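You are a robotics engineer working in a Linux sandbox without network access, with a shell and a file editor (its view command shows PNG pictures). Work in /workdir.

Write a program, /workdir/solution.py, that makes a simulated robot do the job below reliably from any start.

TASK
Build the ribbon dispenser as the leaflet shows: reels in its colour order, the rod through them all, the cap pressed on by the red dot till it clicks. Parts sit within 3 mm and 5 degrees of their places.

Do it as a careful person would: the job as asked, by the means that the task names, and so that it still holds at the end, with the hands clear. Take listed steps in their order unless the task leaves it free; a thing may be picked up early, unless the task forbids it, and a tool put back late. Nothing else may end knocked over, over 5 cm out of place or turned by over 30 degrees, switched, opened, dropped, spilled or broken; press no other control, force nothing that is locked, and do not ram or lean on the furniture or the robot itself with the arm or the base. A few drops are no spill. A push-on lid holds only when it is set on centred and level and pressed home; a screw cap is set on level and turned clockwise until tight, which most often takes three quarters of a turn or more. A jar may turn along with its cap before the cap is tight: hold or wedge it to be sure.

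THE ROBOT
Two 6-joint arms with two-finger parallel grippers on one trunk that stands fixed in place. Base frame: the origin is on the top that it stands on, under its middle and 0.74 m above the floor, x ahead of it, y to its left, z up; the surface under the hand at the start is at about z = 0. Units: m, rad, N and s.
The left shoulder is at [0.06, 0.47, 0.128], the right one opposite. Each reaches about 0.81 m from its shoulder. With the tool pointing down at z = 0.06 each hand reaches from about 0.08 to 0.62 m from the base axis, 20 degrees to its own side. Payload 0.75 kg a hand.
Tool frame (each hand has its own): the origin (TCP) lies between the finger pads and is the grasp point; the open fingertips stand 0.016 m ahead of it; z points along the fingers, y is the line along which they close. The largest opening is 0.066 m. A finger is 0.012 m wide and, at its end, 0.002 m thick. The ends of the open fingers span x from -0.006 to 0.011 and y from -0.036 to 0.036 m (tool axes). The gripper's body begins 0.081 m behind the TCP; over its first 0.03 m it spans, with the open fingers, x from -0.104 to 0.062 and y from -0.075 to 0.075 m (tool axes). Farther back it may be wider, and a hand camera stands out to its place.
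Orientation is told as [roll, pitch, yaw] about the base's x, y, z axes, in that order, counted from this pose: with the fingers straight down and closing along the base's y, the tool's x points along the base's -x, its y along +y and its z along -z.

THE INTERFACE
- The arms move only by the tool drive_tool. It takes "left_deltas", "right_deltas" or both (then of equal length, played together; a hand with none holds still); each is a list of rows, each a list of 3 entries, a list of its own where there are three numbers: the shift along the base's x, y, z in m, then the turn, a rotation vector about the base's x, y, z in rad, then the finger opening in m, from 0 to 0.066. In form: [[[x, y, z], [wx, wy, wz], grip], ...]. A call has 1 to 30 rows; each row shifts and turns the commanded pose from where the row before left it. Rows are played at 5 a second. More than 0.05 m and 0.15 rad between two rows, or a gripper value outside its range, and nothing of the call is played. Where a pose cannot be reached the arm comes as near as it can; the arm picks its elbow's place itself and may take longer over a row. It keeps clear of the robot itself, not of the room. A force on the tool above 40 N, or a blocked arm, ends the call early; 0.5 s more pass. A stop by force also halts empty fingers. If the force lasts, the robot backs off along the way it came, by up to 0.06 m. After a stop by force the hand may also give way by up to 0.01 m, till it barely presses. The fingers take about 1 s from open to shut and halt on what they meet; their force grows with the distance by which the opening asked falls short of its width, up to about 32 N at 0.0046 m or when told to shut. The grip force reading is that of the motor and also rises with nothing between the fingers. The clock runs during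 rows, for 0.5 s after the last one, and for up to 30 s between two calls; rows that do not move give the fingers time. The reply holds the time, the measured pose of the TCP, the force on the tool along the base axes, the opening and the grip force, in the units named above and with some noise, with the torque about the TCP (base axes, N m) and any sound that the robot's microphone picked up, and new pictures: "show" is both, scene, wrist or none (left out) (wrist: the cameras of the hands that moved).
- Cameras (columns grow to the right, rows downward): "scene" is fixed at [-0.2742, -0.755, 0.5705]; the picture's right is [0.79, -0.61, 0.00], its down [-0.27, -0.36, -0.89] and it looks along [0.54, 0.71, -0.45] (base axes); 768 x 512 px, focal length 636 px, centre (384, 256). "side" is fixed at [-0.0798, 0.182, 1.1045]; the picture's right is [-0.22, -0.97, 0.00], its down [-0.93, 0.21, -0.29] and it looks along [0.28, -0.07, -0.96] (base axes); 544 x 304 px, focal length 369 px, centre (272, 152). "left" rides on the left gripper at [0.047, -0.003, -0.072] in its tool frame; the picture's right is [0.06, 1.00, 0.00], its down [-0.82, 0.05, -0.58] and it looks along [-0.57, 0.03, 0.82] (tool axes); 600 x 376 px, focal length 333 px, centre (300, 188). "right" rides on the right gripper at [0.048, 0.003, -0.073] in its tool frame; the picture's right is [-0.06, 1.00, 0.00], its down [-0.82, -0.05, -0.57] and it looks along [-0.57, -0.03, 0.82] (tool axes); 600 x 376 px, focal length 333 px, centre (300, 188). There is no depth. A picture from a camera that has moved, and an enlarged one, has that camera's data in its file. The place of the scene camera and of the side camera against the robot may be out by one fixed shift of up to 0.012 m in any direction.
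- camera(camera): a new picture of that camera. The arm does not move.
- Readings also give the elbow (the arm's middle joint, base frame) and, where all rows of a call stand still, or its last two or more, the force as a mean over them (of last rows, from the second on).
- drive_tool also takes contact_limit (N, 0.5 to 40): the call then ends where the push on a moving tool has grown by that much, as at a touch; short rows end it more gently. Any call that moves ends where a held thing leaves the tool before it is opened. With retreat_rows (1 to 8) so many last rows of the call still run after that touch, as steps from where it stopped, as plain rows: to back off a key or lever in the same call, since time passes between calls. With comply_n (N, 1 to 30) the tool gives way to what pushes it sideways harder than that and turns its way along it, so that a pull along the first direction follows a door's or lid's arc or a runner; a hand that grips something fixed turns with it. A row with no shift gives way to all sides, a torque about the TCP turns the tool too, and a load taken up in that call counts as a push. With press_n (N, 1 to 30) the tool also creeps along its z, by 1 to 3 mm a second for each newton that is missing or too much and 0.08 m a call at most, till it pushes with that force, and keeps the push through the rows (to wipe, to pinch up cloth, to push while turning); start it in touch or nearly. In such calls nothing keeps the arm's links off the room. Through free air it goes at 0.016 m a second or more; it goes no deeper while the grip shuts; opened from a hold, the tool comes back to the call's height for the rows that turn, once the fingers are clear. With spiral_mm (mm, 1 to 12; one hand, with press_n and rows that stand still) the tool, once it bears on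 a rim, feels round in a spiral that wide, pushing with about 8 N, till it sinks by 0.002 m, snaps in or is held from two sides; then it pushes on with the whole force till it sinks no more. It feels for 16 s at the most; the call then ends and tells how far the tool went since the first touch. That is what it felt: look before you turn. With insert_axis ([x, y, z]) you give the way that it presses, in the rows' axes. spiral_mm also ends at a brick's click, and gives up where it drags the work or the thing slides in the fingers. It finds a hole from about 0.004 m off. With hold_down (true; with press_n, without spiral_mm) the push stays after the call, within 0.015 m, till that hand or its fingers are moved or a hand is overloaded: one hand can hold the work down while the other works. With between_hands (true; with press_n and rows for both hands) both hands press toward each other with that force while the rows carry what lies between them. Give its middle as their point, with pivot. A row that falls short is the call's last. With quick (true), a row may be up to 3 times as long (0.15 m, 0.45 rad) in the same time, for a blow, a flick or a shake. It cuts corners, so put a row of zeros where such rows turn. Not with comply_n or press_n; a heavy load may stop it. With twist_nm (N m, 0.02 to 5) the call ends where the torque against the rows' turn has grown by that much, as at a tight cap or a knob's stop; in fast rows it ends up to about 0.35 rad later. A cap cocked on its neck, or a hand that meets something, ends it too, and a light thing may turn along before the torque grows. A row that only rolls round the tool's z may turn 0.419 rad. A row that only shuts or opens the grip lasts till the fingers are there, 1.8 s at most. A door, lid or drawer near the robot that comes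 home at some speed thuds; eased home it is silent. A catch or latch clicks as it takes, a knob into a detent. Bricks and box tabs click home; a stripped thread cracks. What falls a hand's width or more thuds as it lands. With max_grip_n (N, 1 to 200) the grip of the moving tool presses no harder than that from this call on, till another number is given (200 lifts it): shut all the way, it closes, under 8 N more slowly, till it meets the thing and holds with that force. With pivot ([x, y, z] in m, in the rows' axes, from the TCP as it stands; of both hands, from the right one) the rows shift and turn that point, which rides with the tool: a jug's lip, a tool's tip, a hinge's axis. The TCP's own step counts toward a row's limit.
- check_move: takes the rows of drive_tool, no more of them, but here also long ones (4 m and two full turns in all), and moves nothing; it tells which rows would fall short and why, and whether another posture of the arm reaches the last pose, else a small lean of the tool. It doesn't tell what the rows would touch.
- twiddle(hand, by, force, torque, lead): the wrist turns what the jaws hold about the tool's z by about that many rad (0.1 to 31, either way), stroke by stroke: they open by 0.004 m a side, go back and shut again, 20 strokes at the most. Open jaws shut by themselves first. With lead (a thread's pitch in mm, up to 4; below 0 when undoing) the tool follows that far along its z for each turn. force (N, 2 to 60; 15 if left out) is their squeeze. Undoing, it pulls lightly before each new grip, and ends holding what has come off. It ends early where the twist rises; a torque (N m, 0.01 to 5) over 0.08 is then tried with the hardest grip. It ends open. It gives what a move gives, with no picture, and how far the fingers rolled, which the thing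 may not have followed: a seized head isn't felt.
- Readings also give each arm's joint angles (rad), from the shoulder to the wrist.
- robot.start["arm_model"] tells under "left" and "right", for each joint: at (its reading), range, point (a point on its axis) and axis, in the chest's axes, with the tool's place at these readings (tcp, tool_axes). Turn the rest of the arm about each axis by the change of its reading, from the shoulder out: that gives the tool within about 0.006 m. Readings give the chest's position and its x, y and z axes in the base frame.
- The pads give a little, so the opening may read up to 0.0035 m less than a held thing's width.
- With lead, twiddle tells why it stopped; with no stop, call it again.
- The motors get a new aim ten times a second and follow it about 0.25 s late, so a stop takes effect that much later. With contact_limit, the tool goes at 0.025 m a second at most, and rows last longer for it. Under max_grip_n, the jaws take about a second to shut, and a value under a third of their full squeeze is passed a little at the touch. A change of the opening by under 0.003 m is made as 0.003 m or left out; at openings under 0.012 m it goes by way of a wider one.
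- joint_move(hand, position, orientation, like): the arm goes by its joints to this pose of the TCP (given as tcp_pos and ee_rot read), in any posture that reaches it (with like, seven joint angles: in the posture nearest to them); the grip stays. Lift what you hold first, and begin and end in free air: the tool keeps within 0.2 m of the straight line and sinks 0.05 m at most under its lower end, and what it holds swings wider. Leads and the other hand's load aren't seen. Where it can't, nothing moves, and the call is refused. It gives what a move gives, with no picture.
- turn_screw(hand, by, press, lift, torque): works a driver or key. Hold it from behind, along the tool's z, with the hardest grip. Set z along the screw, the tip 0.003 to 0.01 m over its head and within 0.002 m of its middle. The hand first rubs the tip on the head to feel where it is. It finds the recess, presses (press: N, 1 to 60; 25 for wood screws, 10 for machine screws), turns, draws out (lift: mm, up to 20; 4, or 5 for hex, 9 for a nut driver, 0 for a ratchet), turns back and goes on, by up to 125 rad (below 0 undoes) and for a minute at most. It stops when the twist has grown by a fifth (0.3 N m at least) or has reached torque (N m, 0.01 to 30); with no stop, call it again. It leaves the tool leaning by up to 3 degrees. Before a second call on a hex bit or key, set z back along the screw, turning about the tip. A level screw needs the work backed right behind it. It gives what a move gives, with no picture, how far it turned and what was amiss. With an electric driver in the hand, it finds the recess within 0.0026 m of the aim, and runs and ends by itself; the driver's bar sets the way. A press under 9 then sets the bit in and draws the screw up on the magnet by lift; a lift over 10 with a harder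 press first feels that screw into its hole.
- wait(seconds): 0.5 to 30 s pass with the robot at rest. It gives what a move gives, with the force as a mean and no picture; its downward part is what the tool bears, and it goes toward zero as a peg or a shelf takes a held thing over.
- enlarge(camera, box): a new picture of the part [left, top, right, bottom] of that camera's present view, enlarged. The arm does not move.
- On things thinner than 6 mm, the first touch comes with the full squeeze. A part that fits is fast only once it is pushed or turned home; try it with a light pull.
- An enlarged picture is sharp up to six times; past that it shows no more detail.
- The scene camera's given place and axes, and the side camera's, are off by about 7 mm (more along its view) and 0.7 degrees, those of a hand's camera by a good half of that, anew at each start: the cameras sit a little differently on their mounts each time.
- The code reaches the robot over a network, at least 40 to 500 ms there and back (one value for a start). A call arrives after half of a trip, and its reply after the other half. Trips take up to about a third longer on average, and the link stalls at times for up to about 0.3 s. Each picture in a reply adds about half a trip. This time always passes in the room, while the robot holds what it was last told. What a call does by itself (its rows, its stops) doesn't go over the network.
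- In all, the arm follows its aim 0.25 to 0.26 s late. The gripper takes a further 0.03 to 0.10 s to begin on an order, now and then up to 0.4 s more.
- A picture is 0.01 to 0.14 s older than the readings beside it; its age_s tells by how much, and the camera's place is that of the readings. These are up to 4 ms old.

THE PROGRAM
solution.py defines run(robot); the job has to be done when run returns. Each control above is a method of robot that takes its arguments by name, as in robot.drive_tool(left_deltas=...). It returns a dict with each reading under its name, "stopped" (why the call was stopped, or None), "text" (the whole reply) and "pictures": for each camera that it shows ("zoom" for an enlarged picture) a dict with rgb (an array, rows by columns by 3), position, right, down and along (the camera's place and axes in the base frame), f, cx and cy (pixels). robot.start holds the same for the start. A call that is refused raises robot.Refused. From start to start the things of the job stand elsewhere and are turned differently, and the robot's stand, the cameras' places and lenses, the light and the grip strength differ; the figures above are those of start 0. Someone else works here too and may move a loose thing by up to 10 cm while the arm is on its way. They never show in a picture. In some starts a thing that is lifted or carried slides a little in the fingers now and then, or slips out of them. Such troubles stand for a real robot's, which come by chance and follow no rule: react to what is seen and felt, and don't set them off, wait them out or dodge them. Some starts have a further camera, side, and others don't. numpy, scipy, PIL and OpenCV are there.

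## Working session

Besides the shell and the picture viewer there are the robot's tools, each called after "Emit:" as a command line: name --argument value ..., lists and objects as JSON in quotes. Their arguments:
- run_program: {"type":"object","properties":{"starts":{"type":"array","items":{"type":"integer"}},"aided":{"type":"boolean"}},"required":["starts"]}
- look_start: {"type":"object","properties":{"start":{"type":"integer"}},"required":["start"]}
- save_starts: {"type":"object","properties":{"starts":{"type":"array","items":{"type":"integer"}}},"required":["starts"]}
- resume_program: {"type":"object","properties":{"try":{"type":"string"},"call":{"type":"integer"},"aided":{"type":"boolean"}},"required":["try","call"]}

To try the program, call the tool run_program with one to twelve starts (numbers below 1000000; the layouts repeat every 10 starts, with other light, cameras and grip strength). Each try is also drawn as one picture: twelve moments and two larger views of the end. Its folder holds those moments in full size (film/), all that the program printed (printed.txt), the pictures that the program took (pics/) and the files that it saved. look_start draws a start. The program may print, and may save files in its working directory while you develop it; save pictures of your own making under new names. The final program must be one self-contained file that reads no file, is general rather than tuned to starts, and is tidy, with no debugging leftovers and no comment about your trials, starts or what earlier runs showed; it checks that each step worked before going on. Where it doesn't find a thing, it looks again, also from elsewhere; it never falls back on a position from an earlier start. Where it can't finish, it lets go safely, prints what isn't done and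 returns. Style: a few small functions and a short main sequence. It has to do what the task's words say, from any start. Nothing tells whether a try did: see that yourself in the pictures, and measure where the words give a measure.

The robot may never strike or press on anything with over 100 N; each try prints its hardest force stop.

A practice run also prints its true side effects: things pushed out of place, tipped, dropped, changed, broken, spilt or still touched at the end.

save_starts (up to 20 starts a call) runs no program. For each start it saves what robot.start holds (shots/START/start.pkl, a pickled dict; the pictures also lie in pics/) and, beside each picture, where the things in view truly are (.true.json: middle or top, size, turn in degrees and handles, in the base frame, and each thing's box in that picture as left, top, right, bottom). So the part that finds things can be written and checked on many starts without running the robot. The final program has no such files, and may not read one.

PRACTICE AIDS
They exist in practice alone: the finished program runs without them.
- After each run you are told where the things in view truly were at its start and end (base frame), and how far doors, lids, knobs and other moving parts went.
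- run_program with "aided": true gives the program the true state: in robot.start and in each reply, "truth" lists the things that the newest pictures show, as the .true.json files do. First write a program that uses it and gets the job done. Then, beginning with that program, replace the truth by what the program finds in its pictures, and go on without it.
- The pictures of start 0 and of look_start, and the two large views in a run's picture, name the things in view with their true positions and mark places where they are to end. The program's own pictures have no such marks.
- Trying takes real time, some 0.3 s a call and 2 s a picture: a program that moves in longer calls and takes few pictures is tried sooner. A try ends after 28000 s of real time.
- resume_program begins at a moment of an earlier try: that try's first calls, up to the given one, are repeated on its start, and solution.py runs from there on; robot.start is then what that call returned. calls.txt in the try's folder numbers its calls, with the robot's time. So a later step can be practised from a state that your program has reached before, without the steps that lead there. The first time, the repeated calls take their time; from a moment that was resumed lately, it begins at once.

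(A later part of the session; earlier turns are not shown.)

Emit:
run_program --starts '[20,21,22,23,24,25,26,27,28,29]' --aided true

```text
start 20: the program ran to its end; ended at 257 s after 149 calls; force stops 0; side effects: none; picture: runs/014_start20/film.png
truly, at the start (base frame, m): dispenser base middle [0.202, 0.037, 0.018], turned -94.0 degrees; dispenser cheek middle [0.211, -0.124, 0.043], turned -104.0 degrees; dispenser cheek middle [0.196, -0.182, 0.043], turned -104.0 degrees; red satin reel middle [0.249, 0.284, 0.038], turned -61.0 degrees; yellow satin reel middle [0.19, 0.389, 0.038], turned -61.0 degrees; green satin reel middle [0.278, 0.232, 0.038], turned -61.0 degrees; blue satin reel middle [0.219, 0.336, 0.038], turned -61.0 degrees; guide bar middle [0.171, -0.279, 0.024], turned -104.0 degrees; reel rod middle [0.029, 0.167, 0.024], turned 10.0 degrees; red rod cap middle [-0.001, -0.175, 0.02], turned 123.0 degrees; reel cradle middle [0.234, 0.31, 0.008], turned -61.0 degrees; orange overlock cone middle [0.53, 0.505, 0.051], turned -90.0 degrees; teal overlock cone middle [0.55, 0.58, 0.051], turned -90.0 degrees; parts board middle [0.188, -0.216, 0.009], turned -104.0 degrees; leaflet middle [0.47, 0.051, 0.133], turned -88.0 degrees
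truly, at the end (base frame, m): dispenser base middle [0.202, 0.037, 0.018], turned -94.0 degrees; dispenser cheek middle [0.206, -0.044, 0.042], turned -95.0 degrees; dispenser cheek middle [0.218, 0.116, 0.042], turned -95.0 degrees; red satin reel middle [0.248, 0.284, 0.038], turned -61.0 degrees; yellow satin reel middle [0.19, 0.389, 0.038], turned -61.0 degrees; green satin reel middle [0.211, 0.015, 0.048], turned -94.0 degrees; blue satin reel middle [0.208, -0.025, 0.048], turned -94.0 degrees; guide bar middle [0.171, -0.279, 0.024], turned -104.0 degrees; reel rod middle [0.029, 0.167, 0.024], turned 10.0 degrees; red rod cap middle [-0.001, -0.175, 0.02], turned 123.0 degrees; rod rest middle [0.03, 0.163, 0.012], turned -80.0 degrees; leaflet middle [0.47, 0.051, 0.133], turned -88.0 degrees; parts board middle [0.188, -0.216, 0.009], turned -104.0 degrees; reel cradle middle [0.233, 0.31, 0.008], turned -61.0 degrees; cap rest middle [-0.001, -0.175, 0.006], turned -57.0 degrees
#23 red reel ['REEL 0.93/123 [ 2.5 -0.1  0.6 -0.   0.9  8.6]']
[c89 t160] #24 yellow reel ['REEL 0.79/99 [ -0.9   2.7   0.6   0.    0.1 -19.7]']
[c89 t160] #25 green reel ['REEL 0.94/125 [-0.1 -0.4  0.3 -0.   0.3 -1.9]']
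[c89 t160] #26 blue reel ['REEL 0.87/120 [-2.5 15.2  0.5 -0.   0.3 -1.2]']
[c90 t160] lean 20
[c93 t170] #27 pick blue reel ['REEL 0.96/362 [ 0.5  1.2  0.7  0.1  0.2 -0.3]']
[c101 t184] grip 54.2 28.6 [-1.11 -0.06 -0.45 -0.3  -0.03 -0.24]
[c107 t196] #28 watch ['BASE 0.97/143 [-1.1  1.3  0.6  0.  -0.1 -0.2]', 'CHEEK 0.00/0', 'CHEEK 0.87/20', 'REEL 0.95/421 [-0.1 -0.1 -0.9 -0.2 -0.2  0.1]']
[c107 t196]    truth blue satin reel est-true [ 2.19 -1.7   0.55] yaw -94.0 tilt 1 est pitch -0.18
[c110 t201] #29 watch ['BASE 0.84/177 [-0.  -0.4  0.3 -0.  -0.   0.2]', 'CHEEK 0.00/0', 'CHEEK 0.00/0', 'REEL 0.95/421 [-0.1  0.   0.  -0.1  0.   0.1]']
[c110 t201]    truth blue satin reel est-true [ 1.12 -1.62  0.61] yaw -94.0 tilt 0 est pitch -0.05
[c110 t201] line up blue reel [-6.  0. 14.] [-0.3   0.83 -0.98 -0.17 -0.06 -0.2 ] in hand [   1.5    -0.05    3.54   -0.36 -160.14   -0.3 ]
[c117 t213] down [ 0.78  0.85 -0.15  0.17 -0.43  0.08]
[c121 t218] #30 watch ['BASE 0.97/177 [ 0.3  0.6  0.6  0.2  0.5 -0.4]', 'CHEEK 0.00/0', 'CHEEK 0.86/79', 'REEL 0.95/342']
[c121 t218] placed blue reel [ 0.16  0.45 -0.14 -0.09 -0.25  0.44]
[c122 t218] lean 20
[c125 t225] #31 pick green reel ['REEL 0.93/353 [ 2.2  1.3  0.1 -0.   0.1  0.5]']
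[c128 t231] grip 53.9 29.0 [-0.01 -0.49  0.91  0.03  0.13 -0.01]
[c132 t239] #32 watch ['BASE 0.91/168 [-0.3 -0.2 -0.1 -0.2 -0.2  0.3]', 'CHEEK 0.00/0', 'CHEEK 0.00/0', 'REEL 0.98/19', 'REEL 0.94/417 [-0.1  0.   1.  -0.1 -0.2 -0.2]']
[c132 t239]    truth green satin reel est-true [ 3.19 -1.68  0.28] yaw -95.0 tilt 0 est pitch -0.21
[c135 t244] #33 watch ['BASE 0.91/117 [ 0.1  0.1 -0.2  0.2  0.5 -0.2]', 'CHEEK 0.00/0', 'CHEEK 0.84/41', 'REEL 0.71/10', 'REEL 0.92/417 [ 0.   0.  -0.  -0.1  0.   0. ]']
[c135 t244]    truth green satin reel est-true [ 2.82 -2.39 -0.21] yaw -94.0 tilt 0 est pitch -0.37
[c135 t244] line up green reel [-0.  0. 14.] [-1.73  1.23 -0.62 -0.48 -0.38  0.34] in hand [   0.77    0.      1.87    0.19 -160.25   -0.36]
[c138 t249] down [ 0.12  0.86 -0.23  0.22 -0.06 -0.31]
[c142 t255] #34 watch ['BASE 0.93/180 [ 0.4 -0.  -0.3 -0.1 -0.4  0.2]', 'CHEEK 0.00/0', 'CHEEK 0.98/60', 'REEL 0.96/333', 'REEL 0.95/200']
[c142 t255] placed green reel [-0.53  0.35  0.08  0.23 -0.24  0.23]
Not done: the yellow reel is out of reach

start 21: the program ran to its end; ended at 637 s after 297 calls; force stops 1, the hardest at 55 N; side effects: rd cheek0 is still touched; rd cap is still touched; rd rod is still touched; picture: runs/014_start21/film.png
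truly, at the start (base frame, m): dispenser base middle [0.183, -0.087, 0.018], turned -89.0 degrees; dispenser cheek middle [0.308, -0.195, 0.043], turned -88.0 degrees; dispenser cheek middle [0.31, -0.255, 0.043], turned -88.0 degrees; red satin reel middle [0.168, 0.205, 0.038], turned -99.0 degrees; yellow satin reel middle [0.186, 0.323, 0.038], turned -99.0 degrees; green satin reel middle [0.159, 0.146, 0.038], turned -99.0 degrees; blue satin reel middle [0.177, 0.264, 0.038], turned -99.0 degrees; guide bar middle [0.313, -0.355, 0.024], turned -88.0 degrees; reel rod middle [0.022, 0.214, 0.024], turned 8.0 degrees; red rod cap middle [0.024, -0.224, 0.02], turned 115.0 degrees; leaflet middle [0.417, 0.077, 0.133], turned -93.0 degrees; reel cradle middle [0.173, 0.235, 0.008], turned -99.0 degrees; parts board middle [0.311, -0.29, 0.009], turned -88.0 degrees; orange overlock cone middle [0.53, 0.405, 0.051], turned -90.0 degrees; teal overlock cone middle [0.55, 0.48, 0.051], turned -90.0 degrees; rod rest middle [0.024, 0.21, 0.012], turned -82.0 degrees
truly, at the end (base frame, m): dispenser base middle [0.185, -0.125, 0.018], turned -90.0 degrees; dispenser cheek middle [0.195, -0.203, 0.042], turned -90.0 degrees; dispenser cheek middle [0.194, -0.04, 0.042], turned -90.0 degrees; red satin reel middle [0.193, -0.06, 0.052], turned -90.0 degrees; yellow satin reel middle [0.19, -0.116, 0.063], turned -82.0 degrees; green satin reel middle [0.195, -0.147, 0.048], turned -89.0 degrees; blue satin reel middle [0.195, -0.183, 0.048], turned -89.0 degrees; guide bar middle [0.313, -0.355, 0.024], turned -88.0 degrees; reel rod middle [0.196, -0.011, 0.04], turned -66.0 degrees; red rod cap middle [0.194, -0.213, 0.089], turned 57.0 degrees; parts board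 middle [0.311, -0.29, 0.009], turned -88.0 degrees; cap rest middle [0.024, -0.224, 0.006], turned -65.0 degrees; reel cradle middle [0.171, 0.235, 0.008], turned -99.0 degrees; leaflet middle [0.417, 0.077, 0.133], turned -93.0 degrees; rod rest middle [0.022, 0.21, 0.012], turned -82.0 degrees

[c276 t580] slid [-34.05   1.55  -0.84   0.13   0.13   0.  ] in hand [ -14.73   -0.44    4.29    0.02 -159.97   -0.24]
[c278 t586] #58 watch ['BASE 0.05/11 [ 0.1 -0.2 -0.   0.   0.   0.1]', 'CHEEK 0.00/0', 'CHEEK 0.00/0', 'REEL 0.00/0', 'REEL 0.00/0', 'REEL 0.00/0', 'REEL 0.00/0', 'ROD 0.66/14 [-0.3 -0.3 -0.9  0.  -0.5  0.4]']
[c278 t586]    truth red satin reel est-true [-9.54  8.31 -4.08] yaw -89.0 tilt 13 est pitch 0.33
[c278 t586] line up rod [-29.5  -0.   -0. ] [-0.49  0.03 -0.74 -0.06  0.13  0.16] in hand [ -14.73   -0.44    4.29    0.02 -159.97   -0.24]
[c279 t592] enter rod [-18.45   0.04   0.84  -0.03   0.03   0.11] [0.3, -1.4, 1.2]
[c280 t592] #59 watch ['BASE 0.31/83 [-2.7 -1.  -1.9 -0.  -0.4  0.5]', 'CHEEK 0.00/0', 'CHEEK 0.00/0', 'REEL 0.00/0', 'REEL 0.00/0', 'REEL 0.00/0', 'REEL 0.00/0', 'ROD 0.69/11 [ 0.1  0.5  0.6 -0.   1.  -1. ]']
[c280 t592]    truth red satin reel est-true [-9.57 -3.21 -2.26] yaw -89.0 tilt 14 est pitch 0.43
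[c280 t592] entered rod [-18.45   0.04   0.84  -0.03   0.03   0.11] in hand [ -14.73   -0.44    4.29    0.02 -159.97   -0.24]
[c281 t599] slide -9.47 [-9.81  0.16 -1.7   0.11  0.11  0.17] [-1.2, 4.2, -0.9]
[c282 t601] slide -0.5 [ 0.26 -0.71 -0.28 -0.1   0.05 -0.2 ] [-1.7, 2.6, 0.3]
[c283 t601] #60 watch ['BASE 0.39/134 [-2.8 -0.  -0.7 -0.1 -0.2  0.4]', 'CHEEK 0.20/13', 'CHEEK 0.00/0', 'REEL 0.00/0', 'REEL 0.00/0', 'REEL 0.00/0', 'REEL 0.00/0', 'ROD 0.69/15 [-0.7 -0.1 -0.8  0.  -1.   0. ]']
[c283 t601]    truth red satin reel est-true [ -9.71 -21.93  -3.26] yaw -90.0 tilt 14 est pitch 0.41
[c283 t601] slid [ 0.26 -0.71 -0.28 -0.1   0.05 -0.2 ] in hand [ -14.73   -0.44    4.29    0.02 -159.97   -0.24]
[c286 t611] #61 cap ['CAP 0.84/36 [-0.7  0.3 -0.2  0.   0.5 12.2]']
[c287 t611] lean 20
[c290 t619] #62 pick cap ['CAP 0.90/85 [ 3.6  0.5  1.7 -0.1  0.3  3. ]']
[c294 t628] grip 21.3 26.2 [-0.59 -0.06 -0.94 -0.15 -0.3  -0.26]
[c297 t637]   << drive_tool {'stopped': 'stopped in row 5 (right hand): the force on the tool passed its limit at 55 N (the readings are from after the stop); the commanded pose is now the measured one', 'stops so far': '1, the hardest at 55 N', 'stopped in row 5 (right hand)': 'the force on the tool passed its limit at 55 N (the readings are from after the stop); the commanded pose is now the measured one'}
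Not done: a move was cut short: stopped in row 5 (right hand): the force on the tool passed its limit at 55 N (the readings are from after the stop); the commanded pose is now the measured one

start 22: the program ran to its end; ended at 565 s after 319 calls; force stops 1, the hardest at 50 N; side effects: rd green is still touched; rd cap is still touched; picture: runs/014_start22/film.png
truly, at the start (base frame, m): dispenser base middle [0.149, -0.046, 0.018], turned -107.0 degrees; dispenser cheek middle [0.223, -0.265, 0.043], turned -88.0 degrees; dispenser cheek middle [0.225, -0.325, 0.043], turned -88.0 degrees; red satin reel middle [0.32, 0.104, 0.038], turned -77.0 degrees; yellow satin reel middle [0.292, 0.221, 0.038], turned -77.0 degrees; green satin reel middle [0.333, 0.046, 0.038], turned -77.0 degrees; blue satin reel middle [0.306, 0.163, 0.038], turned -77.0 degrees; guide bar middle [0.228, -0.425, 0.024], turned -88.0 degrees; reel rod middle [0.11, 0.257, 0.024], turned -25.0 degrees; red rod cap middle [-0.008, -0.265, 0.02], turned 120.0 degrees; leaflet middle [0.491, -0.124, 0.133], turned -92.0 degrees; reel cradle middle [0.313, 0.133, 0.008], turned -77.0 degrees; orange overlock cone middle [0.53, 0.405, 0.051], turned -90.0 degrees; rod rest middle [0.109, 0.253, 0.012], turned -115.0 degrees; teal overlock cone middle [0.55, 0.48, 0.051], turned -90.0 degrees; parts board middle [0.226, -0.36, 0.009], turned -88.0 degrees
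truly, at the end (base frame, m): dispenser base middle [0.11, -0.15, 0.018], turned -114.0 degrees; dispenser cheek middle [0.087, -0.227, 0.042], turned -114.0 degrees; dispenser cheek middle [0.151, -0.081, 0.042], turned -114.0 degrees; red satin reel middle [0.143, -0.101, 0.048], turned -114.0 degrees; yellow satin reel middle [0.128, -0.135, 0.048], turned -114.0 degrees; green satin reel middle [0.113, -0.169, 0.049], turned -114.0 degrees; blue satin reel middle [0.095, -0.208, 0.048], turned -114.0 degrees; guide bar middle [0.228, -0.425, 0.024], turned -88.0 degrees; reel rod middle [0.159, 0.011, 0.018], turned -32.0 degrees; red rod cap middle [0.122, -0.167, 0.087], turned -141.0 degrees; reel cradle middle [0.311, 0.133, 0.008], turned -77.0 degrees; cap rest middle [-0.007, -0.264, 0.006], turned -60.0 degrees; parts board middle [0.226, -0.36, 0.009], turned -88.0 degrees; rod rest middle [0.108, 0.253, 0.012], turned -114.0 degrees; leaflet middle [0.491, -0.124, 0.133], turned -92.0 degrees
-0.   -0. ] [ -3.51  -0.85   7.07  -0.1  -14.71  -0.89] in hand [ -13.02   -0.48   -4.93    0.8  -176.47   -0.14]
[c299 t518] #62 watch ['BASE 0.00/0 [ 0.3  0.5  1.  -0.   0.1 -0.2]', 'CHEEK 0.49/15', 'CHEEK 0.00/0', 'REEL 0.00/0', 'REEL 0.00/0', 'REEL 0.00/0', 'REEL 0.00/0', 'ROD 0.67/23 [ 0.3  0.2 -0.8 -0.1 -1.   0. ]']
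[c299 t518]    truth reel rod est-true [  7.56 -27.17   8.75] yaw -32.0 tilt 86 est pitch -13.42
[c299 t518] line up rod [-29.5  -0.   -0. ] [ 1.23  0.44 -6.63 -0.15 13.03  0.43] in hand [ -13.82   -0.31    2.21    0.67 -163.46   -0.31]
[c300 t526] enter rod [-18.19   0.42  -1.46   0.02  -0.22   0.01] [1.1, -2.2, -0.9]
[c301 t526] #63 watch ['BASE 0.00/14 [-0.1  0.7 -0.9 -0.1 -0.1 -0.3]', 'CHEEK 0.17/14', 'CHEEK 0.00/0', 'REEL 0.02/47', 'REEL 0.15/12', 'REEL 0.00/0', 'REEL 0.00/0', 'ROD 0.64/28 [-1.2  0.   0.2  0.  -2.1 -0.2]']
[c301 t526]    truth reel rod est-true [  3.65 -36.69  38.36] yaw -32.0 tilt 86 est pitch 1.92
[c301 t526] entered rod [-20.23   0.44   1.64   0.04  -2.31  -0.23] in hand [ -12.77   -0.26   -1.35    1.01 -165.55   -0.35]
[c302 t531] slide -10.36 [-10.41   0.28  -1.    -0.09  -0.06   0.01] [-1.2, 2.6, -1.6]
[c303 t533] slide -0.5 [-0.43  0.74 -1.9   0.06  0.16  0.05] [1.6, -6.1, 0.4]
[c304 t533] #64 watch ['BASE 0.00/101 [-0.5  0.5 -1.3 -0.1 -0.1 -0.1]', 'CHEEK 0.49/10', 'CHEEK 0.00/0', 'REEL 0.10/35', 'REEL 0.00/0', 'REEL 0.00/0', 'REEL 0.00/0', 'ROD 0.67/26 [ 0.9  0.  -0.8 -0.1 -1.   0. ]']
[c304 t533]    truth dispenser cheek est-true [ 6.03 35.42  7.82] yaw -114.0 tilt 0 est pitch 0.45
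[c304 t533] slid [ 0.41  0.76 -2.68 -0.05 -0.84  0.09] in hand [ -13.39   -0.27   -0.38    0.94 -166.55   -0.5 ]
[c307 t542] #65 cap ['CAP 0.91/27 [ 0.   1.8 -0.1 -0.   0.3 -5.7]']
[c308 t542] lean 20
[c312 t550] #66 pick cap ['CAP 0.94/85 [ 2.7  0.6  0.4 -0.  -0.6 -3.9]']
[c316 t558] grip 21.3 25.0 [-0.86 -0.71  0.3   0.15 -0.25 -0.11]
[c319 t565]   << drive_tool {'stopped': 'stopped in row 4 (right hand): the force on the tool passed its limit at 50 N (the readings are from after the stop); the commanded pose is now the measured one', 'stops so far': '1, the hardest at 50 N', 'stopped in row 4 (right hand)': 'the force on the tool passed its limit at 50 N (the readings are from after the stop); the commanded pose is now the measured one'}
Not done: a move was cut short: stopped in row 4 (right hand): the force on the tool passed its limit at 50 N (the readings are from after the stop); the commanded pose is now the measured one

start 23: the program ran to its end; ended at 184 s after 97 calls; force stops 1, the hardest at 41 N; side effects: rd base is still touched; rd cheek1 is still touched; picture: runs/014_start23/film.png
truly, at the start (base frame, m): dispenser base middle [0.176, -0.06, 0.018], turned -63.0 degrees; dispenser cheek middle [0.262, -0.234, 0.043], turned -106.0 degrees; dispenser cheek middle [0.245, -0.292, 0.043], turned -106.0 degrees; red satin reel middle [0.162, 0.17, 0.038], turned -104.0 degrees; yellow satin reel middle [0.191, 0.287, 0.038], turned -104.0 degrees; green satin reel middle [0.147, 0.112, 0.038], turned -104.0 degrees; blue satin reel middle [0.176, 0.228, 0.038], turned -104.0 degrees; guide bar middle [0.217, -0.388, 0.024], turned -106.0 degrees; reel rod middle [0.003, 0.222, 0.024], turned -32.0 degrees; red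 rod cap middle [0.1, -0.238, 0.02], turned 82.0 degrees; leaflet middle [0.427, -0.042, 0.133], turned -92.0 degrees; reel cradle middle [0.169, 0.199, 0.008], turned -104.0 degrees; orange overlock cone middle [0.53, 0.405, 0.051], turned -90.0 degrees; cap rest middle [0.1, -0.238, 0.006], turned -98.0 degrees; parts board middle [0.236, -0.325, 0.009], turned -106.0 degrees; rod rest middle [0.002, 0.218, 0.012], turned -122.0 degrees
truly, at the end (base frame, m): dispenser base middle [0.176, -0.059, 0.018], turned -63.0 degrees; dispenser cheek middle [0.261, -0.233, 0.043], turned -106.0 degrees; dispenser cheek middle [0.159, 0.015, 0.061], turned -65.0 degrees; red satin reel middle [0.162, 0.17, 0.038], turned -104.0 degrees; yellow satin reel middle [0.191, 0.287, 0.038], turned -104.0 degrees; green satin reel middle [0.147, 0.112, 0.038], turned -104.0 degrees; blue satin reel middle [0.176, 0.228, 0.038], turned -104.0 degrees; guide bar middle [0.217, -0.387, 0.024], turned -106.0 degrees; reel rod middle [0.003, 0.222, 0.024], turned -32.0 degrees; red rod cap middle [0.1, -0.238, 0.02], turned 82.0 degrees; reel cradle middle [0.169, 0.199, 0.008], turned -104.0 degrees; cap rest middle [0.1, -0.238, 0.006], turned -98.0 degrees; rod rest middle [0.002, 0.218, 0.012], turned -122.0 degrees; leaflet middle [0.427, -0.042, 0.133], turned -92.0 degrees; parts board middle [0.234, -0.325, 0.009], turned -106.0 degrees; orange overlock cone middle [0.53, 0.405, 0.051], turned -90.0 degrees
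177.61    0.28   28.83]
[c59 t118] #14 watch ['BASE 0.25/184 [-0.5  0.8  0.4  0.3 -0.   0.7]', 'CHEEK 0.89/207 [-0.2  0.   0.2  0.1 -1.1  0.2]']
[c59 t118]    truth dispenser cheek est-true [-19.38  -1.11  -1.8 ] yaw -63.0 tilt 3 est pitch 1.01
[c59 t118] line up cheek [ 0.   0.  12.5] [-1.11  0.29  3.37  0.24 -0.69  0.16] in hand [   1.25   -0.02    1.54 -177.28    0.64   30.47]
[c68 t133] #15 watch ['BASE 0.24/176 [-0.8  0.8  0.1  0.5  0.1  0.5]', 'CHEEK 0.92/210 [-0.4 -0.1  0.6  0.2 -2.4 -0.8]']
[c68 t133]    truth dispenser cheek est-true [-18.55  -1.51  -1.88] yaw -64.0 tilt 4 est pitch 2.41
[c68 t133] line up cheek [ 0.   0.  12.5] [-1.89  0.39  3.29  0.29 -2.09 -0.89] in hand [   0.69    0.07    1.11 -176.32   -0.49   34.1 ]
[c77 t147] #16 watch ['BASE 0.26/185 [-0.3  1.3 -0.4  0.1  0.2  0.9]', 'CHEEK 0.95/211 [-0.4 -0.1  1.7  0.5 -1.6  0.3]']
[c77 t147]    truth dispenser cheek est-true [-19.48  -1.44  -2.03] yaw -63.0 tilt 4 est pitch 1.94
[c77 t147] line up cheek [ 0.   0.  12.5] [-0.96 -0.01  3.14  0.82 -1.61  0.58] in hand [  -0.31    0.17   -0.34 -175.35    0.15   36.53]
[c78 t150] enter cheek [-5.49  0.28  7.43  0.44  0.55  0.46] [-2.2, 8.9, 27.1]
[c79 t150] #17 watch ['BASE 0.23/187 [-0.3  0.9  0.  -0.1 -0.3  0.9]', 'CHEEK 0.96/173 [-3.2 -0.1  1.   0.  -0.6  0.1]']
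[c79 t150]    truth dispenser cheek est-true [-18.75  -1.4   -1.77] yaw -63.0 tilt 14 est pitch 14.34
[c79 t150] entered cheek [-10.13   0.13  14.75   0.54 -14.02   0.71] in hand [  -7.54    0.33   -5.13 -169.33    0.45   58.46]
[c89 t168] #18 watch ['BASE 0.28/303 [-0.7  0.3 -2.4  0.2  0.2  0.7]', 'CHEEK 0.91/160 [ -0.8   0.2   3.7  -0.5 -11.5   0.7]']
[c89 t168]    truth dispenser cheek est-true [-19.03   1.23  -1.28] yaw -63.0 tilt 3 est pitch -1.03
[c89 t168] line up cheek [ 0.   0.  12.5] [ 2.14 -1.76  4.88 -0.8   1.35  1.1 ] in hand [ -16.29    0.21  -15.86 -171.16    1.04   54.99]
[c97 t184]   << drive_tool {'stopped': 'stopped in row 5 (right hand): the force on the tool passed its limit at 41 N (the readings are from after the stop); the commanded pose is now the measured one', 'stops so far': '1, the hardest at 41 N', 'stopped in row 5 (right hand)': 'the force on the tool passed its limit at 41 N (the readings are from after the stop); the commanded pose is now the measured one'}
Not done: a move was cut short: stopped in row 5 (right hand): the force on the tool passed its limit at 41 N (the readings are from after the stop); the commanded pose is now the measured one

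start 24: the program ran to its end; ended at 617 s after 373 calls; force stops 0; side effects: none; picture: runs/014_start24/film.png
truly, at the start (base frame, m): dispenser base middle [0.173, -0.049, 0.018], turned -73.0 degrees; dispenser cheek middle [0.267, -0.218, 0.043], turned -98.0 degrees; dispenser cheek middle [0.258, -0.277, 0.043], turned -98.0 degrees; red satin reel middle [0.178, 0.183, 0.038], turned -75.0 degrees; yellow satin reel middle [0.147, 0.3, 0.038], turned -75.0 degrees; green satin reel middle [0.193, 0.125, 0.038], turned -75.0 degrees; blue satin reel middle [0.162, 0.241, 0.038], turned -75.0 degrees; guide bar middle [0.244, -0.376, 0.024], turned -98.0 degrees; reel rod middle [0.028, 0.206, 0.024], turned 24.0 degrees; red rod cap middle [0.075, -0.286, 0.02], turned 73.0 degrees; parts board middle [0.253, -0.312, 0.009], turned -98.0 degrees; reel cradle middle [0.17, 0.212, 0.008], turned -75.0 degrees; orange overlock cone middle [0.53, 0.455, 0.051], turned -90.0 degrees; cap rest middle [0.075, -0.286, 0.006], turned -107.0 degrees; rod rest middle [0.031, 0.202, 0.012], turned -66.0 degrees; leaflet middle [0.467, -0.025, 0.133], turned -81.0 degrees
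truly, at the end (base frame, m): dispenser base middle [0.175, -0.054, 0.018], turned -73.0 degrees; dispenser cheek middle [0.207, -0.127, 0.042], turned -73.0 degrees; dispenser cheek middle [0.161, 0.026, 0.042], turned -73.0 degrees; red satin reel middle [0.168, 0.005, 0.048], turned -73.0 degrees; yellow satin reel middle [0.179, -0.033, 0.048], turned -73.0 degrees; green satin reel middle [0.19, -0.07, 0.048], turned -73.0 degrees; blue satin reel middle [0.201, -0.108, 0.048], turned -73.0 degrees; guide bar middle [0.137, -0.065, 0.027], turned -73.0 degrees; reel rod middle [0.183, -0.045, 0.048], turned 17.0 degrees; red rod cap middle [0.213, -0.146, 0.048], turned -163.0 degrees; parts board middle [0.253, -0.312, 0.009], turned -98.0 degrees; cap rest middle [0.074, -0.286, 0.006], turned -107.0 degrees; orange overlock cone middle [0.53, 0.455, 0.051], turned -90.0 degrees; reel cradle middle [0.168, 0.212, 0.008], turned -75.0 degrees; rod rest middle [0.029, 0.201, 0.012], turned -66.0 degrees
 0.00/0', 'ROD 0.00/0', 'CAP 0.00/0', 'BAR 1.00/116 [-1.5  0.  -0.6 -0.  -0.4 -0.1]']
[c354 t586]    truth guide bar est-true [-1.22  3.14 -1.  ] yaw -74.0 tilt 0 est pitch 0.73
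[c358 t592] #71 watch ['BASE 0.94/29 [ 0.3 -0.4  0.4 -0.1 -0.1  0. ]', 'CHEEK 0.93/46', 'CHEEK 0.00/0', 'REEL 1.00/9', 'REEL 0.00/0', 'REEL 0.96/179', 'REEL 0.00/0', 'ROD 1.00/6', 'CAP 0.00/0', 'BAR 1.00/117 [ 0.2  0.   0.3  0.2 -0.1 -0. ]']
[c358 t592]    truth guide bar est-true [-1.58  2.94  0.35] yaw -73.0 tilt 1 est pitch 0.1
[c358 t592] line up guide bar [ 0.   0.  16.5] [-0.2  -0.02 -0.05  0.31 -0.03  0.02] in hand [  -0.21   -0.07   12.9  -179.64   -0.18    8.71]
[c359 t594] enter guide bar [-0.24  0.71 12.81  0.46  0.6   0.03] [0.6, 0.0, 3.7]
[c360 t594] #72 watch ['BASE 0.97/32 [-0.4  0.1 -0.4 -0.1  0.   0.1]', 'CHEEK 0.94/47', 'CHEEK 0.00/0', 'REEL 0.88/18', 'REEL 0.00/0', 'REEL 0.97/176', 'REEL 0.00/0', 'ROD 1.00/7', 'CAP 0.00/0', 'BAR 0.98/115 [ 0.  -0.   0.  -0.1 -1.  -0.1]']
[c360 t594]    truth guide bar est-true [-1.96  3.15 -0.28] yaw -73.0 tilt 1 est pitch 0.44
[c360 t594] entered guide bar [ 0.1   0.55 13.19  0.47 -0.41 -0.13] in hand [  -0.2    -0.07   12.87 -179.65   -0.28   10.22]
[c364 t600] #73 watch ['BASE 0.98/29 [-0.1 -0.  -0.  -0.2 -0.1 -0. ]', 'CHEEK 0.97/38', 'CHEEK 0.00/0', 'REEL 0.98/17', 'REEL 0.00/0', 'REEL 0.96/178', 'REEL 0.00/0', 'ROD 1.00/7', 'CAP 0.00/0', 'BAR 1.00/115 [-0.1 -0.  -0.1 -0.   0.  -0. ]']
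[c364 t600]    truth guide bar est-true [-1.5   2.76  0.05] yaw -73.0 tilt 0 est pitch 0.1
[c364 t600] line up guide bar [ 0.   0.  16.5] [ 0.56 -0.19 -0.07  0.04 -0.    0.03] in hand [  -0.25   -0.07   12.92 -179.67   -0.29   10.21]
[c365 t602] enter guide bar [-0.37 -0.46  9.67  0.2   0.5  -0.03] [-1.3, -5.8, -3.0]
[c366 t602] #74 watch ['BASE 0.93/28 [ 0.5 -0.2 -0.3 -0.   0.   0.2]', 'CHEEK 0.97/48', 'CHEEK 0.00/0', 'REEL 1.00/9', 'REEL 0.00/0', 'REEL 0.97/159', 'REEL 0.00/0', 'ROD 1.00/7', 'CAP 0.00/0', 'BAR 0.96/114 [ 0.   0.  -0.   0.1 -1.  -0.1]']
[c366 t602]    truth guide bar est-true [-1.05  2.5  -0.71] yaw -73.0 tilt 0 est pitch 0.59
[c366 t602] entered guide bar [-0.95 -0.24  9.94  0.25 -0.5  -0.28] in hand [  -0.2    -0.08   12.93 -179.52   -0.39   11.76]
[c370 t608] #75 watch ['BASE 0.95/63 [-0.4  1.2 -0.1  1.   0.2  0.1]', 'CHEEK 0.96/82', 'CHEEK 0.00/0', 'REEL 0.98/182', 'REEL 0.95/185', 'REEL 0.96/196', 'REEL 0.00/0', 'ROD 0.83/3', 'CAP 0.00/0', 'BAR 0.93/113']
[c370 t608] placed guide bar [-2.36 -0.82  1.22  2.16  3.91 -0.51]

start 25: the program ran to its end; ended at 257 s after 141 calls; force stops 1, the hardest at 42 N; side effects: rd cheek0 is still touched; rd blue is still touched; picture: runs/014_start25/film.png
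truly, at the start (base frame, m): dispenser base middle [0.202, -0.045, 0.018], turned -58.0 degrees; dispenser cheek middle [0.326, -0.224, 0.043], turned -118.0 degrees; dispenser cheek middle [0.298, -0.277, 0.043], turned -118.0 degrees; red satin reel middle [0.223, 0.182, 0.038], turned -76.0 degrees; yellow satin reel middle [0.194, 0.298, 0.038], turned -76.0 degrees; green satin reel middle [0.238, 0.124, 0.038], turned -76.0 degrees; blue satin reel middle [0.208, 0.24, 0.038], turned -76.0 degrees; guide bar middle [0.251, -0.365, 0.024], turned -118.0 degrees; reel rod middle [0.024, 0.224, 0.024], turned -23.0 degrees; red rod cap middle [0.015, -0.286, 0.02], turned 94.0 degrees; leaflet middle [0.464, 0.063, 0.133], turned -95.0 degrees; reel cradle middle [0.216, 0.211, 0.008], turned -76.0 degrees; orange overlock cone middle [0.53, 0.405, 0.051], turned -90.0 degrees; parts board middle [0.281, -0.307, 0.009], turned -118.0 degrees; teal overlock cone middle [0.55, 0.48, 0.051], turned -90.0 degrees; rod rest middle [0.023, 0.22, 0.012], turned -113.0 degrees
truly, at the end (base frame, m): dispenser base middle [0.201, -0.046, 0.018], turned -58.0 degrees; dispenser cheek middle [0.255, -0.113, 0.042], turned -58.0 degrees; dispenser cheek middle [0.166, 0.027, 0.043], turned -58.0 degrees; red satin reel middle [0.227, 0.183, 0.038], turned -77.0 degrees; yellow satin reel middle [0.2, 0.3, 0.038], turned -77.0 degrees; green satin reel middle [0.24, 0.125, 0.038], turned -77.0 degrees; blue satin reel middle [0.264, -0.086, 0.087], turned -57.0 degrees; guide bar middle [0.251, -0.364, 0.024], turned -118.0 degrees; reel rod middle [0.024, 0.224, 0.024], turned -23.0 degrees; red rod cap middle [0.015, -0.286, 0.02], turned 94.0 degrees; parts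 board middle [0.281, -0.307, 0.009], turned -118.0 degrees; leaflet middle [0.464, 0.063, 0.133], turned -95.0 degrees; reel cradle middle [0.22, 0.213, 0.008], turned -77.0 degrees; cap rest middle [0.015, -0.286, 0.006], turned -86.0 degrees; rod rest middle [0.023, 0.22, 0.012], turned -113.0 degrees
0.99/86', 'CHEEK 0.88/184 [ 0.  -0.   0.1  0.4  0.8 -0.2]']
[c76 t135]    truth dispenser cheek est-true [-12.29   9.39  -0.16] yaw -58.0 tilt 0 est pitch -0.87
[c76 t135] entered cheek [-0.05 -0.09  2.85  0.51  0.88 -0.33] in hand [  -0.55    0.08   -2.45 -176.35    0.23   31.46]
[c77 t137] home [-0.66 -0.53  0.17  0.15  0.04 -0.3 ] [-4.8, -6.0, -1.8]
[c81 t142] #22 watch ['BASE 0.96/379 [-0.6 -0.9  0.3  0.2  0.2  0. ]', 'CHEEK 0.97/79', 'CHEEK 0.84/140']
[c81 t142] placed cheek [-0.24 -0.1  -0.61  0.03  0.06 -0.29]
[c87 t154] #23 red reel ['REEL 0.99/126 [ 4.9  0.5 -0.5  0.   1.2  5.7]']
[c87 t154] #24 yellow reel ['REEL 0.97/121 [ 1.   2.2 -0.8 -0.   1.2 -5.1]']
[c87 t154] #25 green reel ['REEL 0.99/100 [-2.5 -0.7 -0.3  0.  -1.   5.9]']
[c87 t154] #26 blue reel ['REEL 1.00/123 [  3.4   0.4  -0.9  -0.    1.1 -14.1]']
[c88 t154] lean 20
[c94 t168] #27 pick blue reel ['REEL 0.42/332 [ 10.5 -10.1  -8.7   0.1   2.5   1.7]']
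[c97 t174] #28 blue reel ['REEL 0.99/123 [  3.5   0.7  -0.8  -0.    1.  -14.1]']
[c98 t174] lean 20
[c101 t180] #29 pick blue reel ['REEL 0.41/326 [12.1 -8.1 -9.  -0.   0.7  0.8]']
[c104 t186] #30 blue reel ['REEL 0.99/123 [  2.9  -0.4  -0.7   0.   -1.3 -24. ]']
[c105 t186] lean 20
[c109 t194] #31 pick blue reel ['REEL 0.42/333 [ 9.3 -9.1 -8.   0.2  2.7  1.6]']
[c112 t200] #32 blue reel ['REEL 0.99/123 [  3.3  -0.4  -0.7   0.   -1.2 -24.2]']
[c113 t200] lean 20
[c117 t208] #33 pick blue reel ['REEL 0.42/333 [ 8.5 -9.2 -7.7  0.2  2.7  1.7]']
[c120 t213] #34 blue reel ['REEL 1.00/123 [ 2.1 -3.  -0.8 -0.   1.1  5.6]']
[c121 t213] lean 20
[c129 t230] grip 53.8 32.8 [ 0.57 -0.47  0.31  0.17  0.12  0.15]
[c135 t242] #35 watch ['BASE 0.35/87 [ 2.2  0.5 -1.4 -0.2  0.3  0.4]', 'CHEEK 0.00/0', 'CHEEK 0.00/0', 'REEL 0.94/421 [-7.1 -0.7  5.5  1.2 -1.5  3.4]']
[c135 t242]    truth blue satin reel est-true [-34.75   4.85   8.54] yaw -54.0 tilt 15 est pitch 1.33
[c141 t257]   << drive_tool {'stopped': 'stopped in row 5 (left hand): the force on the tool passed its limit at 42 N (the readings are from after the stop); the commanded pose is now the measured one', 'stops so far': '1, the hardest at 42 N', 'stopped in row 5 (left hand)': 'the force on the tool passed its limit at 42 N (the readings are from after the stop); the commanded pose is now the measured one'}
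Not done: a move was cut short: stopped in row 5 (left hand): the force on the tool passed its limit at 42 N (the readings are from after the stop); the commanded pose is now the measured one

start 26: the program ran to its end; ended at 264 s after 133 calls; force stops 0; side effects: none; picture: runs/014_start26/film.png
truly, at the start (base frame, m): dispenser base middle [0.181, 0.062, 0.018], turned -87.0 degrees; dispenser cheek middle [0.186, -0.1, 0.043], turned -91.0 degrees; dispenser cheek middle [0.184, -0.16, 0.043], turned -91.0 degrees; red satin reel middle [0.188, 0.317, 0.038], turned -101.0 degrees; yellow satin reel middle [0.211, 0.435, 0.038], turned -101.0 degrees; green satin reel middle [0.177, 0.258, 0.038], turned -101.0 degrees; blue satin reel middle [0.2, 0.376, 0.038], turned -101.0 degrees; guide bar middle [0.183, -0.26, 0.024], turned -91.0 degrees; reel rod middle [0.01, 0.242, 0.024], turned 7.0 degrees; red rod cap middle [0.098, -0.172, 0.02], turned 127.0 degrees; orange overlock cone middle [0.53, 0.505, 0.051], turned -90.0 degrees; reel cradle middle [0.194, 0.347, 0.008], turned -101.0 degrees; teal overlock cone middle [0.55, 0.58, 0.051], turned -90.0 degrees; parts board middle [0.184, -0.195, 0.009], turned -91.0 degrees
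truly, at the end (base frame, m): dispenser base middle [0.181, 0.058, 0.018], turned -88.0 degrees; dispenser cheek middle [0.194, -0.022, 0.042], turned -88.0 degrees; dispenser cheek middle [0.188, 0.138, 0.042], turned -88.0 degrees; red satin reel middle [0.188, 0.317, 0.038], turned -101.0 degrees; yellow satin reel middle [0.211, 0.435, 0.038], turned -101.0 degrees; green satin reel middle [0.177, 0.258, 0.038], turned -101.0 degrees; blue satin reel middle [0.2, 0.376, 0.038], turned -101.0 degrees; guide bar middle [0.183, -0.26, 0.024], turned -91.0 degrees; reel rod middle [0.01, 0.242, 0.024], turned 7.0 degrees; red rod cap middle [0.098, -0.172, 0.02], turned 127.0 degrees; reel cradle middle [0.194, 0.347, 0.008], turned -101.0 degrees; parts board middle [0.184, -0.195, 0.009], turned -91.0 degrees; orange overlock cone middle [0.53, 0.505, 0.051], turned -90.0 degrees; rod rest middle [0.011, 0.237, 0.012], turned -83.0 degrees; cap rest middle [0.098, -0.172, 0.006], turned -53.0 degrees; teal overlock cone middle [0.55, 0.58, 0.051], turned -90.0 degrees
18 watch ['BASE 0.97/155 [ 0.8 -0.9 -0.3  0.2  0.  -0. ]', 'CHEEK 0.94/129']
[c78 t166] placed cheek [-0.4  -0.07 -0.78 -0.09  0.66  0.76]
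[c79 t166] lean 20
[c83 t175] #19 pick cheek ['CHEEK 0.34/185 [ 7.2 -2.9  6.5 -0.2  1.9  1.4]']
[c87 t184] #20 cheek []
[c90 t189] #21 cheek ['CHEEK 0.89/61 [ 1.8 -0.4 -0.1 -0.   0.5 -1. ]']
[c91 t189] lean 20
[c94 t196] #22 pick cheek ['CHEEK 0.78/177 [ 0.9  0.9 -0.7 -0.1  0.2  0.6]']
[c102 t213] grip 55.0 22.8 [ 0.24 -0.21  1.02  0.18  0.14  0.19]
[c106 t221] #23 watch ['BASE 0.99/201 [ 1.6  0.8  0.2 -0.2  0.3 -0. ]', 'CHEEK 0.98/35', 'CHEEK 0.90/219 [ 1.3  0.1  2.  -0.2 -0.4  0.7]']
[c106 t221]    truth dispenser cheek est-true [-10.67   2.76  -0.14] yaw -88.0 tilt 1 est pitch 0.66
[c109 t225] #24 watch ['BASE 0.97/229 [-0.6  0.8  0.2  0.   0.1 -0.1]', 'CHEEK 1.00/59', 'CHEEK 0.89/220 [ 0.   0.  -0.  -0.1 -0.   0. ]']
[c109 t225]    truth dispenser cheek est-true [-9.75  3.42  0.37] yaw -89.0 tilt 0 est pitch 0.02
[c109 t225] line up cheek [ 1.  0. 22.] [-0.34 -0.   -0.73 -0.17 -0.12 -0.17] in hand [ -0.46  -0.15  -5.11 176.7   -1.02 -31.82]
[c113 t231] #25 watch ['BASE 0.97/245 [ 0.1 -0.  -0.2  0.   0.1  0. ]', 'CHEEK 1.00/71', 'CHEEK 0.90/220 [ 0.  -0.   0.  -0.1 -0.1 -0. ]']
[c113 t231]    truth dispenser cheek est-true [-10.05   3.27   0.37] yaw -89.0 tilt 0 est pitch -0.14
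[c113 t231] line up cheek [ 0.   0.  12.5] [-0.22 -0.28  0.09 -0.15 -0.01 -0.18] in hand [ -0.44  -0.14  -5.13 176.59  -0.99 -31.89]
[c114 t234] enter cheek [-0.15  0.07  2.77 -0.01 -0.   -0.06] [-0.9, -2.3, -1.5]
[c115 t234] #26 watch ['BASE 0.97/247 [-0.2  0.  -0.  -0.1 -0.1  0.1]', 'CHEEK 0.99/82', 'CHEEK 0.91/183 [ 0.  -0.   0.   0.6  1.2 -0.3]']
[c115 t234]    truth dispenser cheek est-true [-9.6   3.44 -0.39] yaw -88.0 tilt 1 est pitch -1.34
[c115 t234] entered cheek [ 0.12 -0.2   2.78  0.72  1.26 -0.47] in hand [  -0.42   -0.09   -5.17 -177.39    0.61   30.11]
[c116 t237] home [ 0.08 -0.14  0.12  0.13  0.45 -0.14] [0.7, 0.3, 1.0]
[c120 t243] #27 watch ['BASE 0.97/429 [-0.  -0.7  0.2  0.1  0.1 -0. ]', 'CHEEK 0.99/77', 'CHEEK 0.84/134']
[c120 t243] placed cheek [-0.19  0.02 -0.43 -0.22  0.2  -0.13]
[c126 t258] #28 red reel ['REEL 0.96/124 [-0.5  1.  -0.1  0.1  0.7 -1.7]']
[c126 t258] #29 yellow reel ['REEL 0.89/129 [ 2.4 -0.9  0.7 -0.1 -1.3 -1.9]']
[c126 t258] #30 green reel ['REEL 0.98/127 [ 0.6 -1.1  0.   0.1  1.1 -1.3]']
[c126 t258] #31 blue reel ['REEL 0.88/124 [-1.1 -1.7  0.5  0.1  0.4 -1.8]']
Not done: the blue reel is out of reach

start 27: the program ran to its end; ended at 285 s after 163 calls; force stops 0; side effects: rd cheek1 is still touched; picture: runs/014_start27/film.png
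truly, at the start (base frame, m): dispenser base middle [0.204, -0.039, 0.018], turned -83.0 degrees; dispenser cheek middle [0.232, -0.254, 0.043], turned -81.0 degrees; dispenser cheek middle [0.242, -0.313, 0.043], turned -81.0 degrees; red satin reel middle [0.233, 0.2, 0.038], turned -88.0 degrees; yellow satin reel middle [0.228, 0.32, 0.038], turned -88.0 degrees; green satin reel middle [0.235, 0.14, 0.038], turned -88.0 degrees; blue satin reel middle [0.23, 0.26, 0.038], turned -88.0 degrees; guide bar middle [0.258, -0.412, 0.024], turned -81.0 degrees; reel rod middle [0.085, 0.222, 0.024], turned -1.0 degrees; red rod cap middle [0.144, -0.329, 0.02], turned 101.0 degrees; leaflet middle [0.447, 0.036, 0.133], turned -97.0 degrees; reel cradle middle [0.231, 0.23, 0.008], turned -88.0 degrees; rod rest middle [0.086, 0.218, 0.012], turned -91.0 degrees; parts board middle [0.247, -0.348, 0.009], turned -81.0 degrees; cap rest middle [0.144, -0.329, 0.006], turned -79.0 degrees; orange overlock cone middle [0.53, 0.405, 0.051], turned -90.0 degrees
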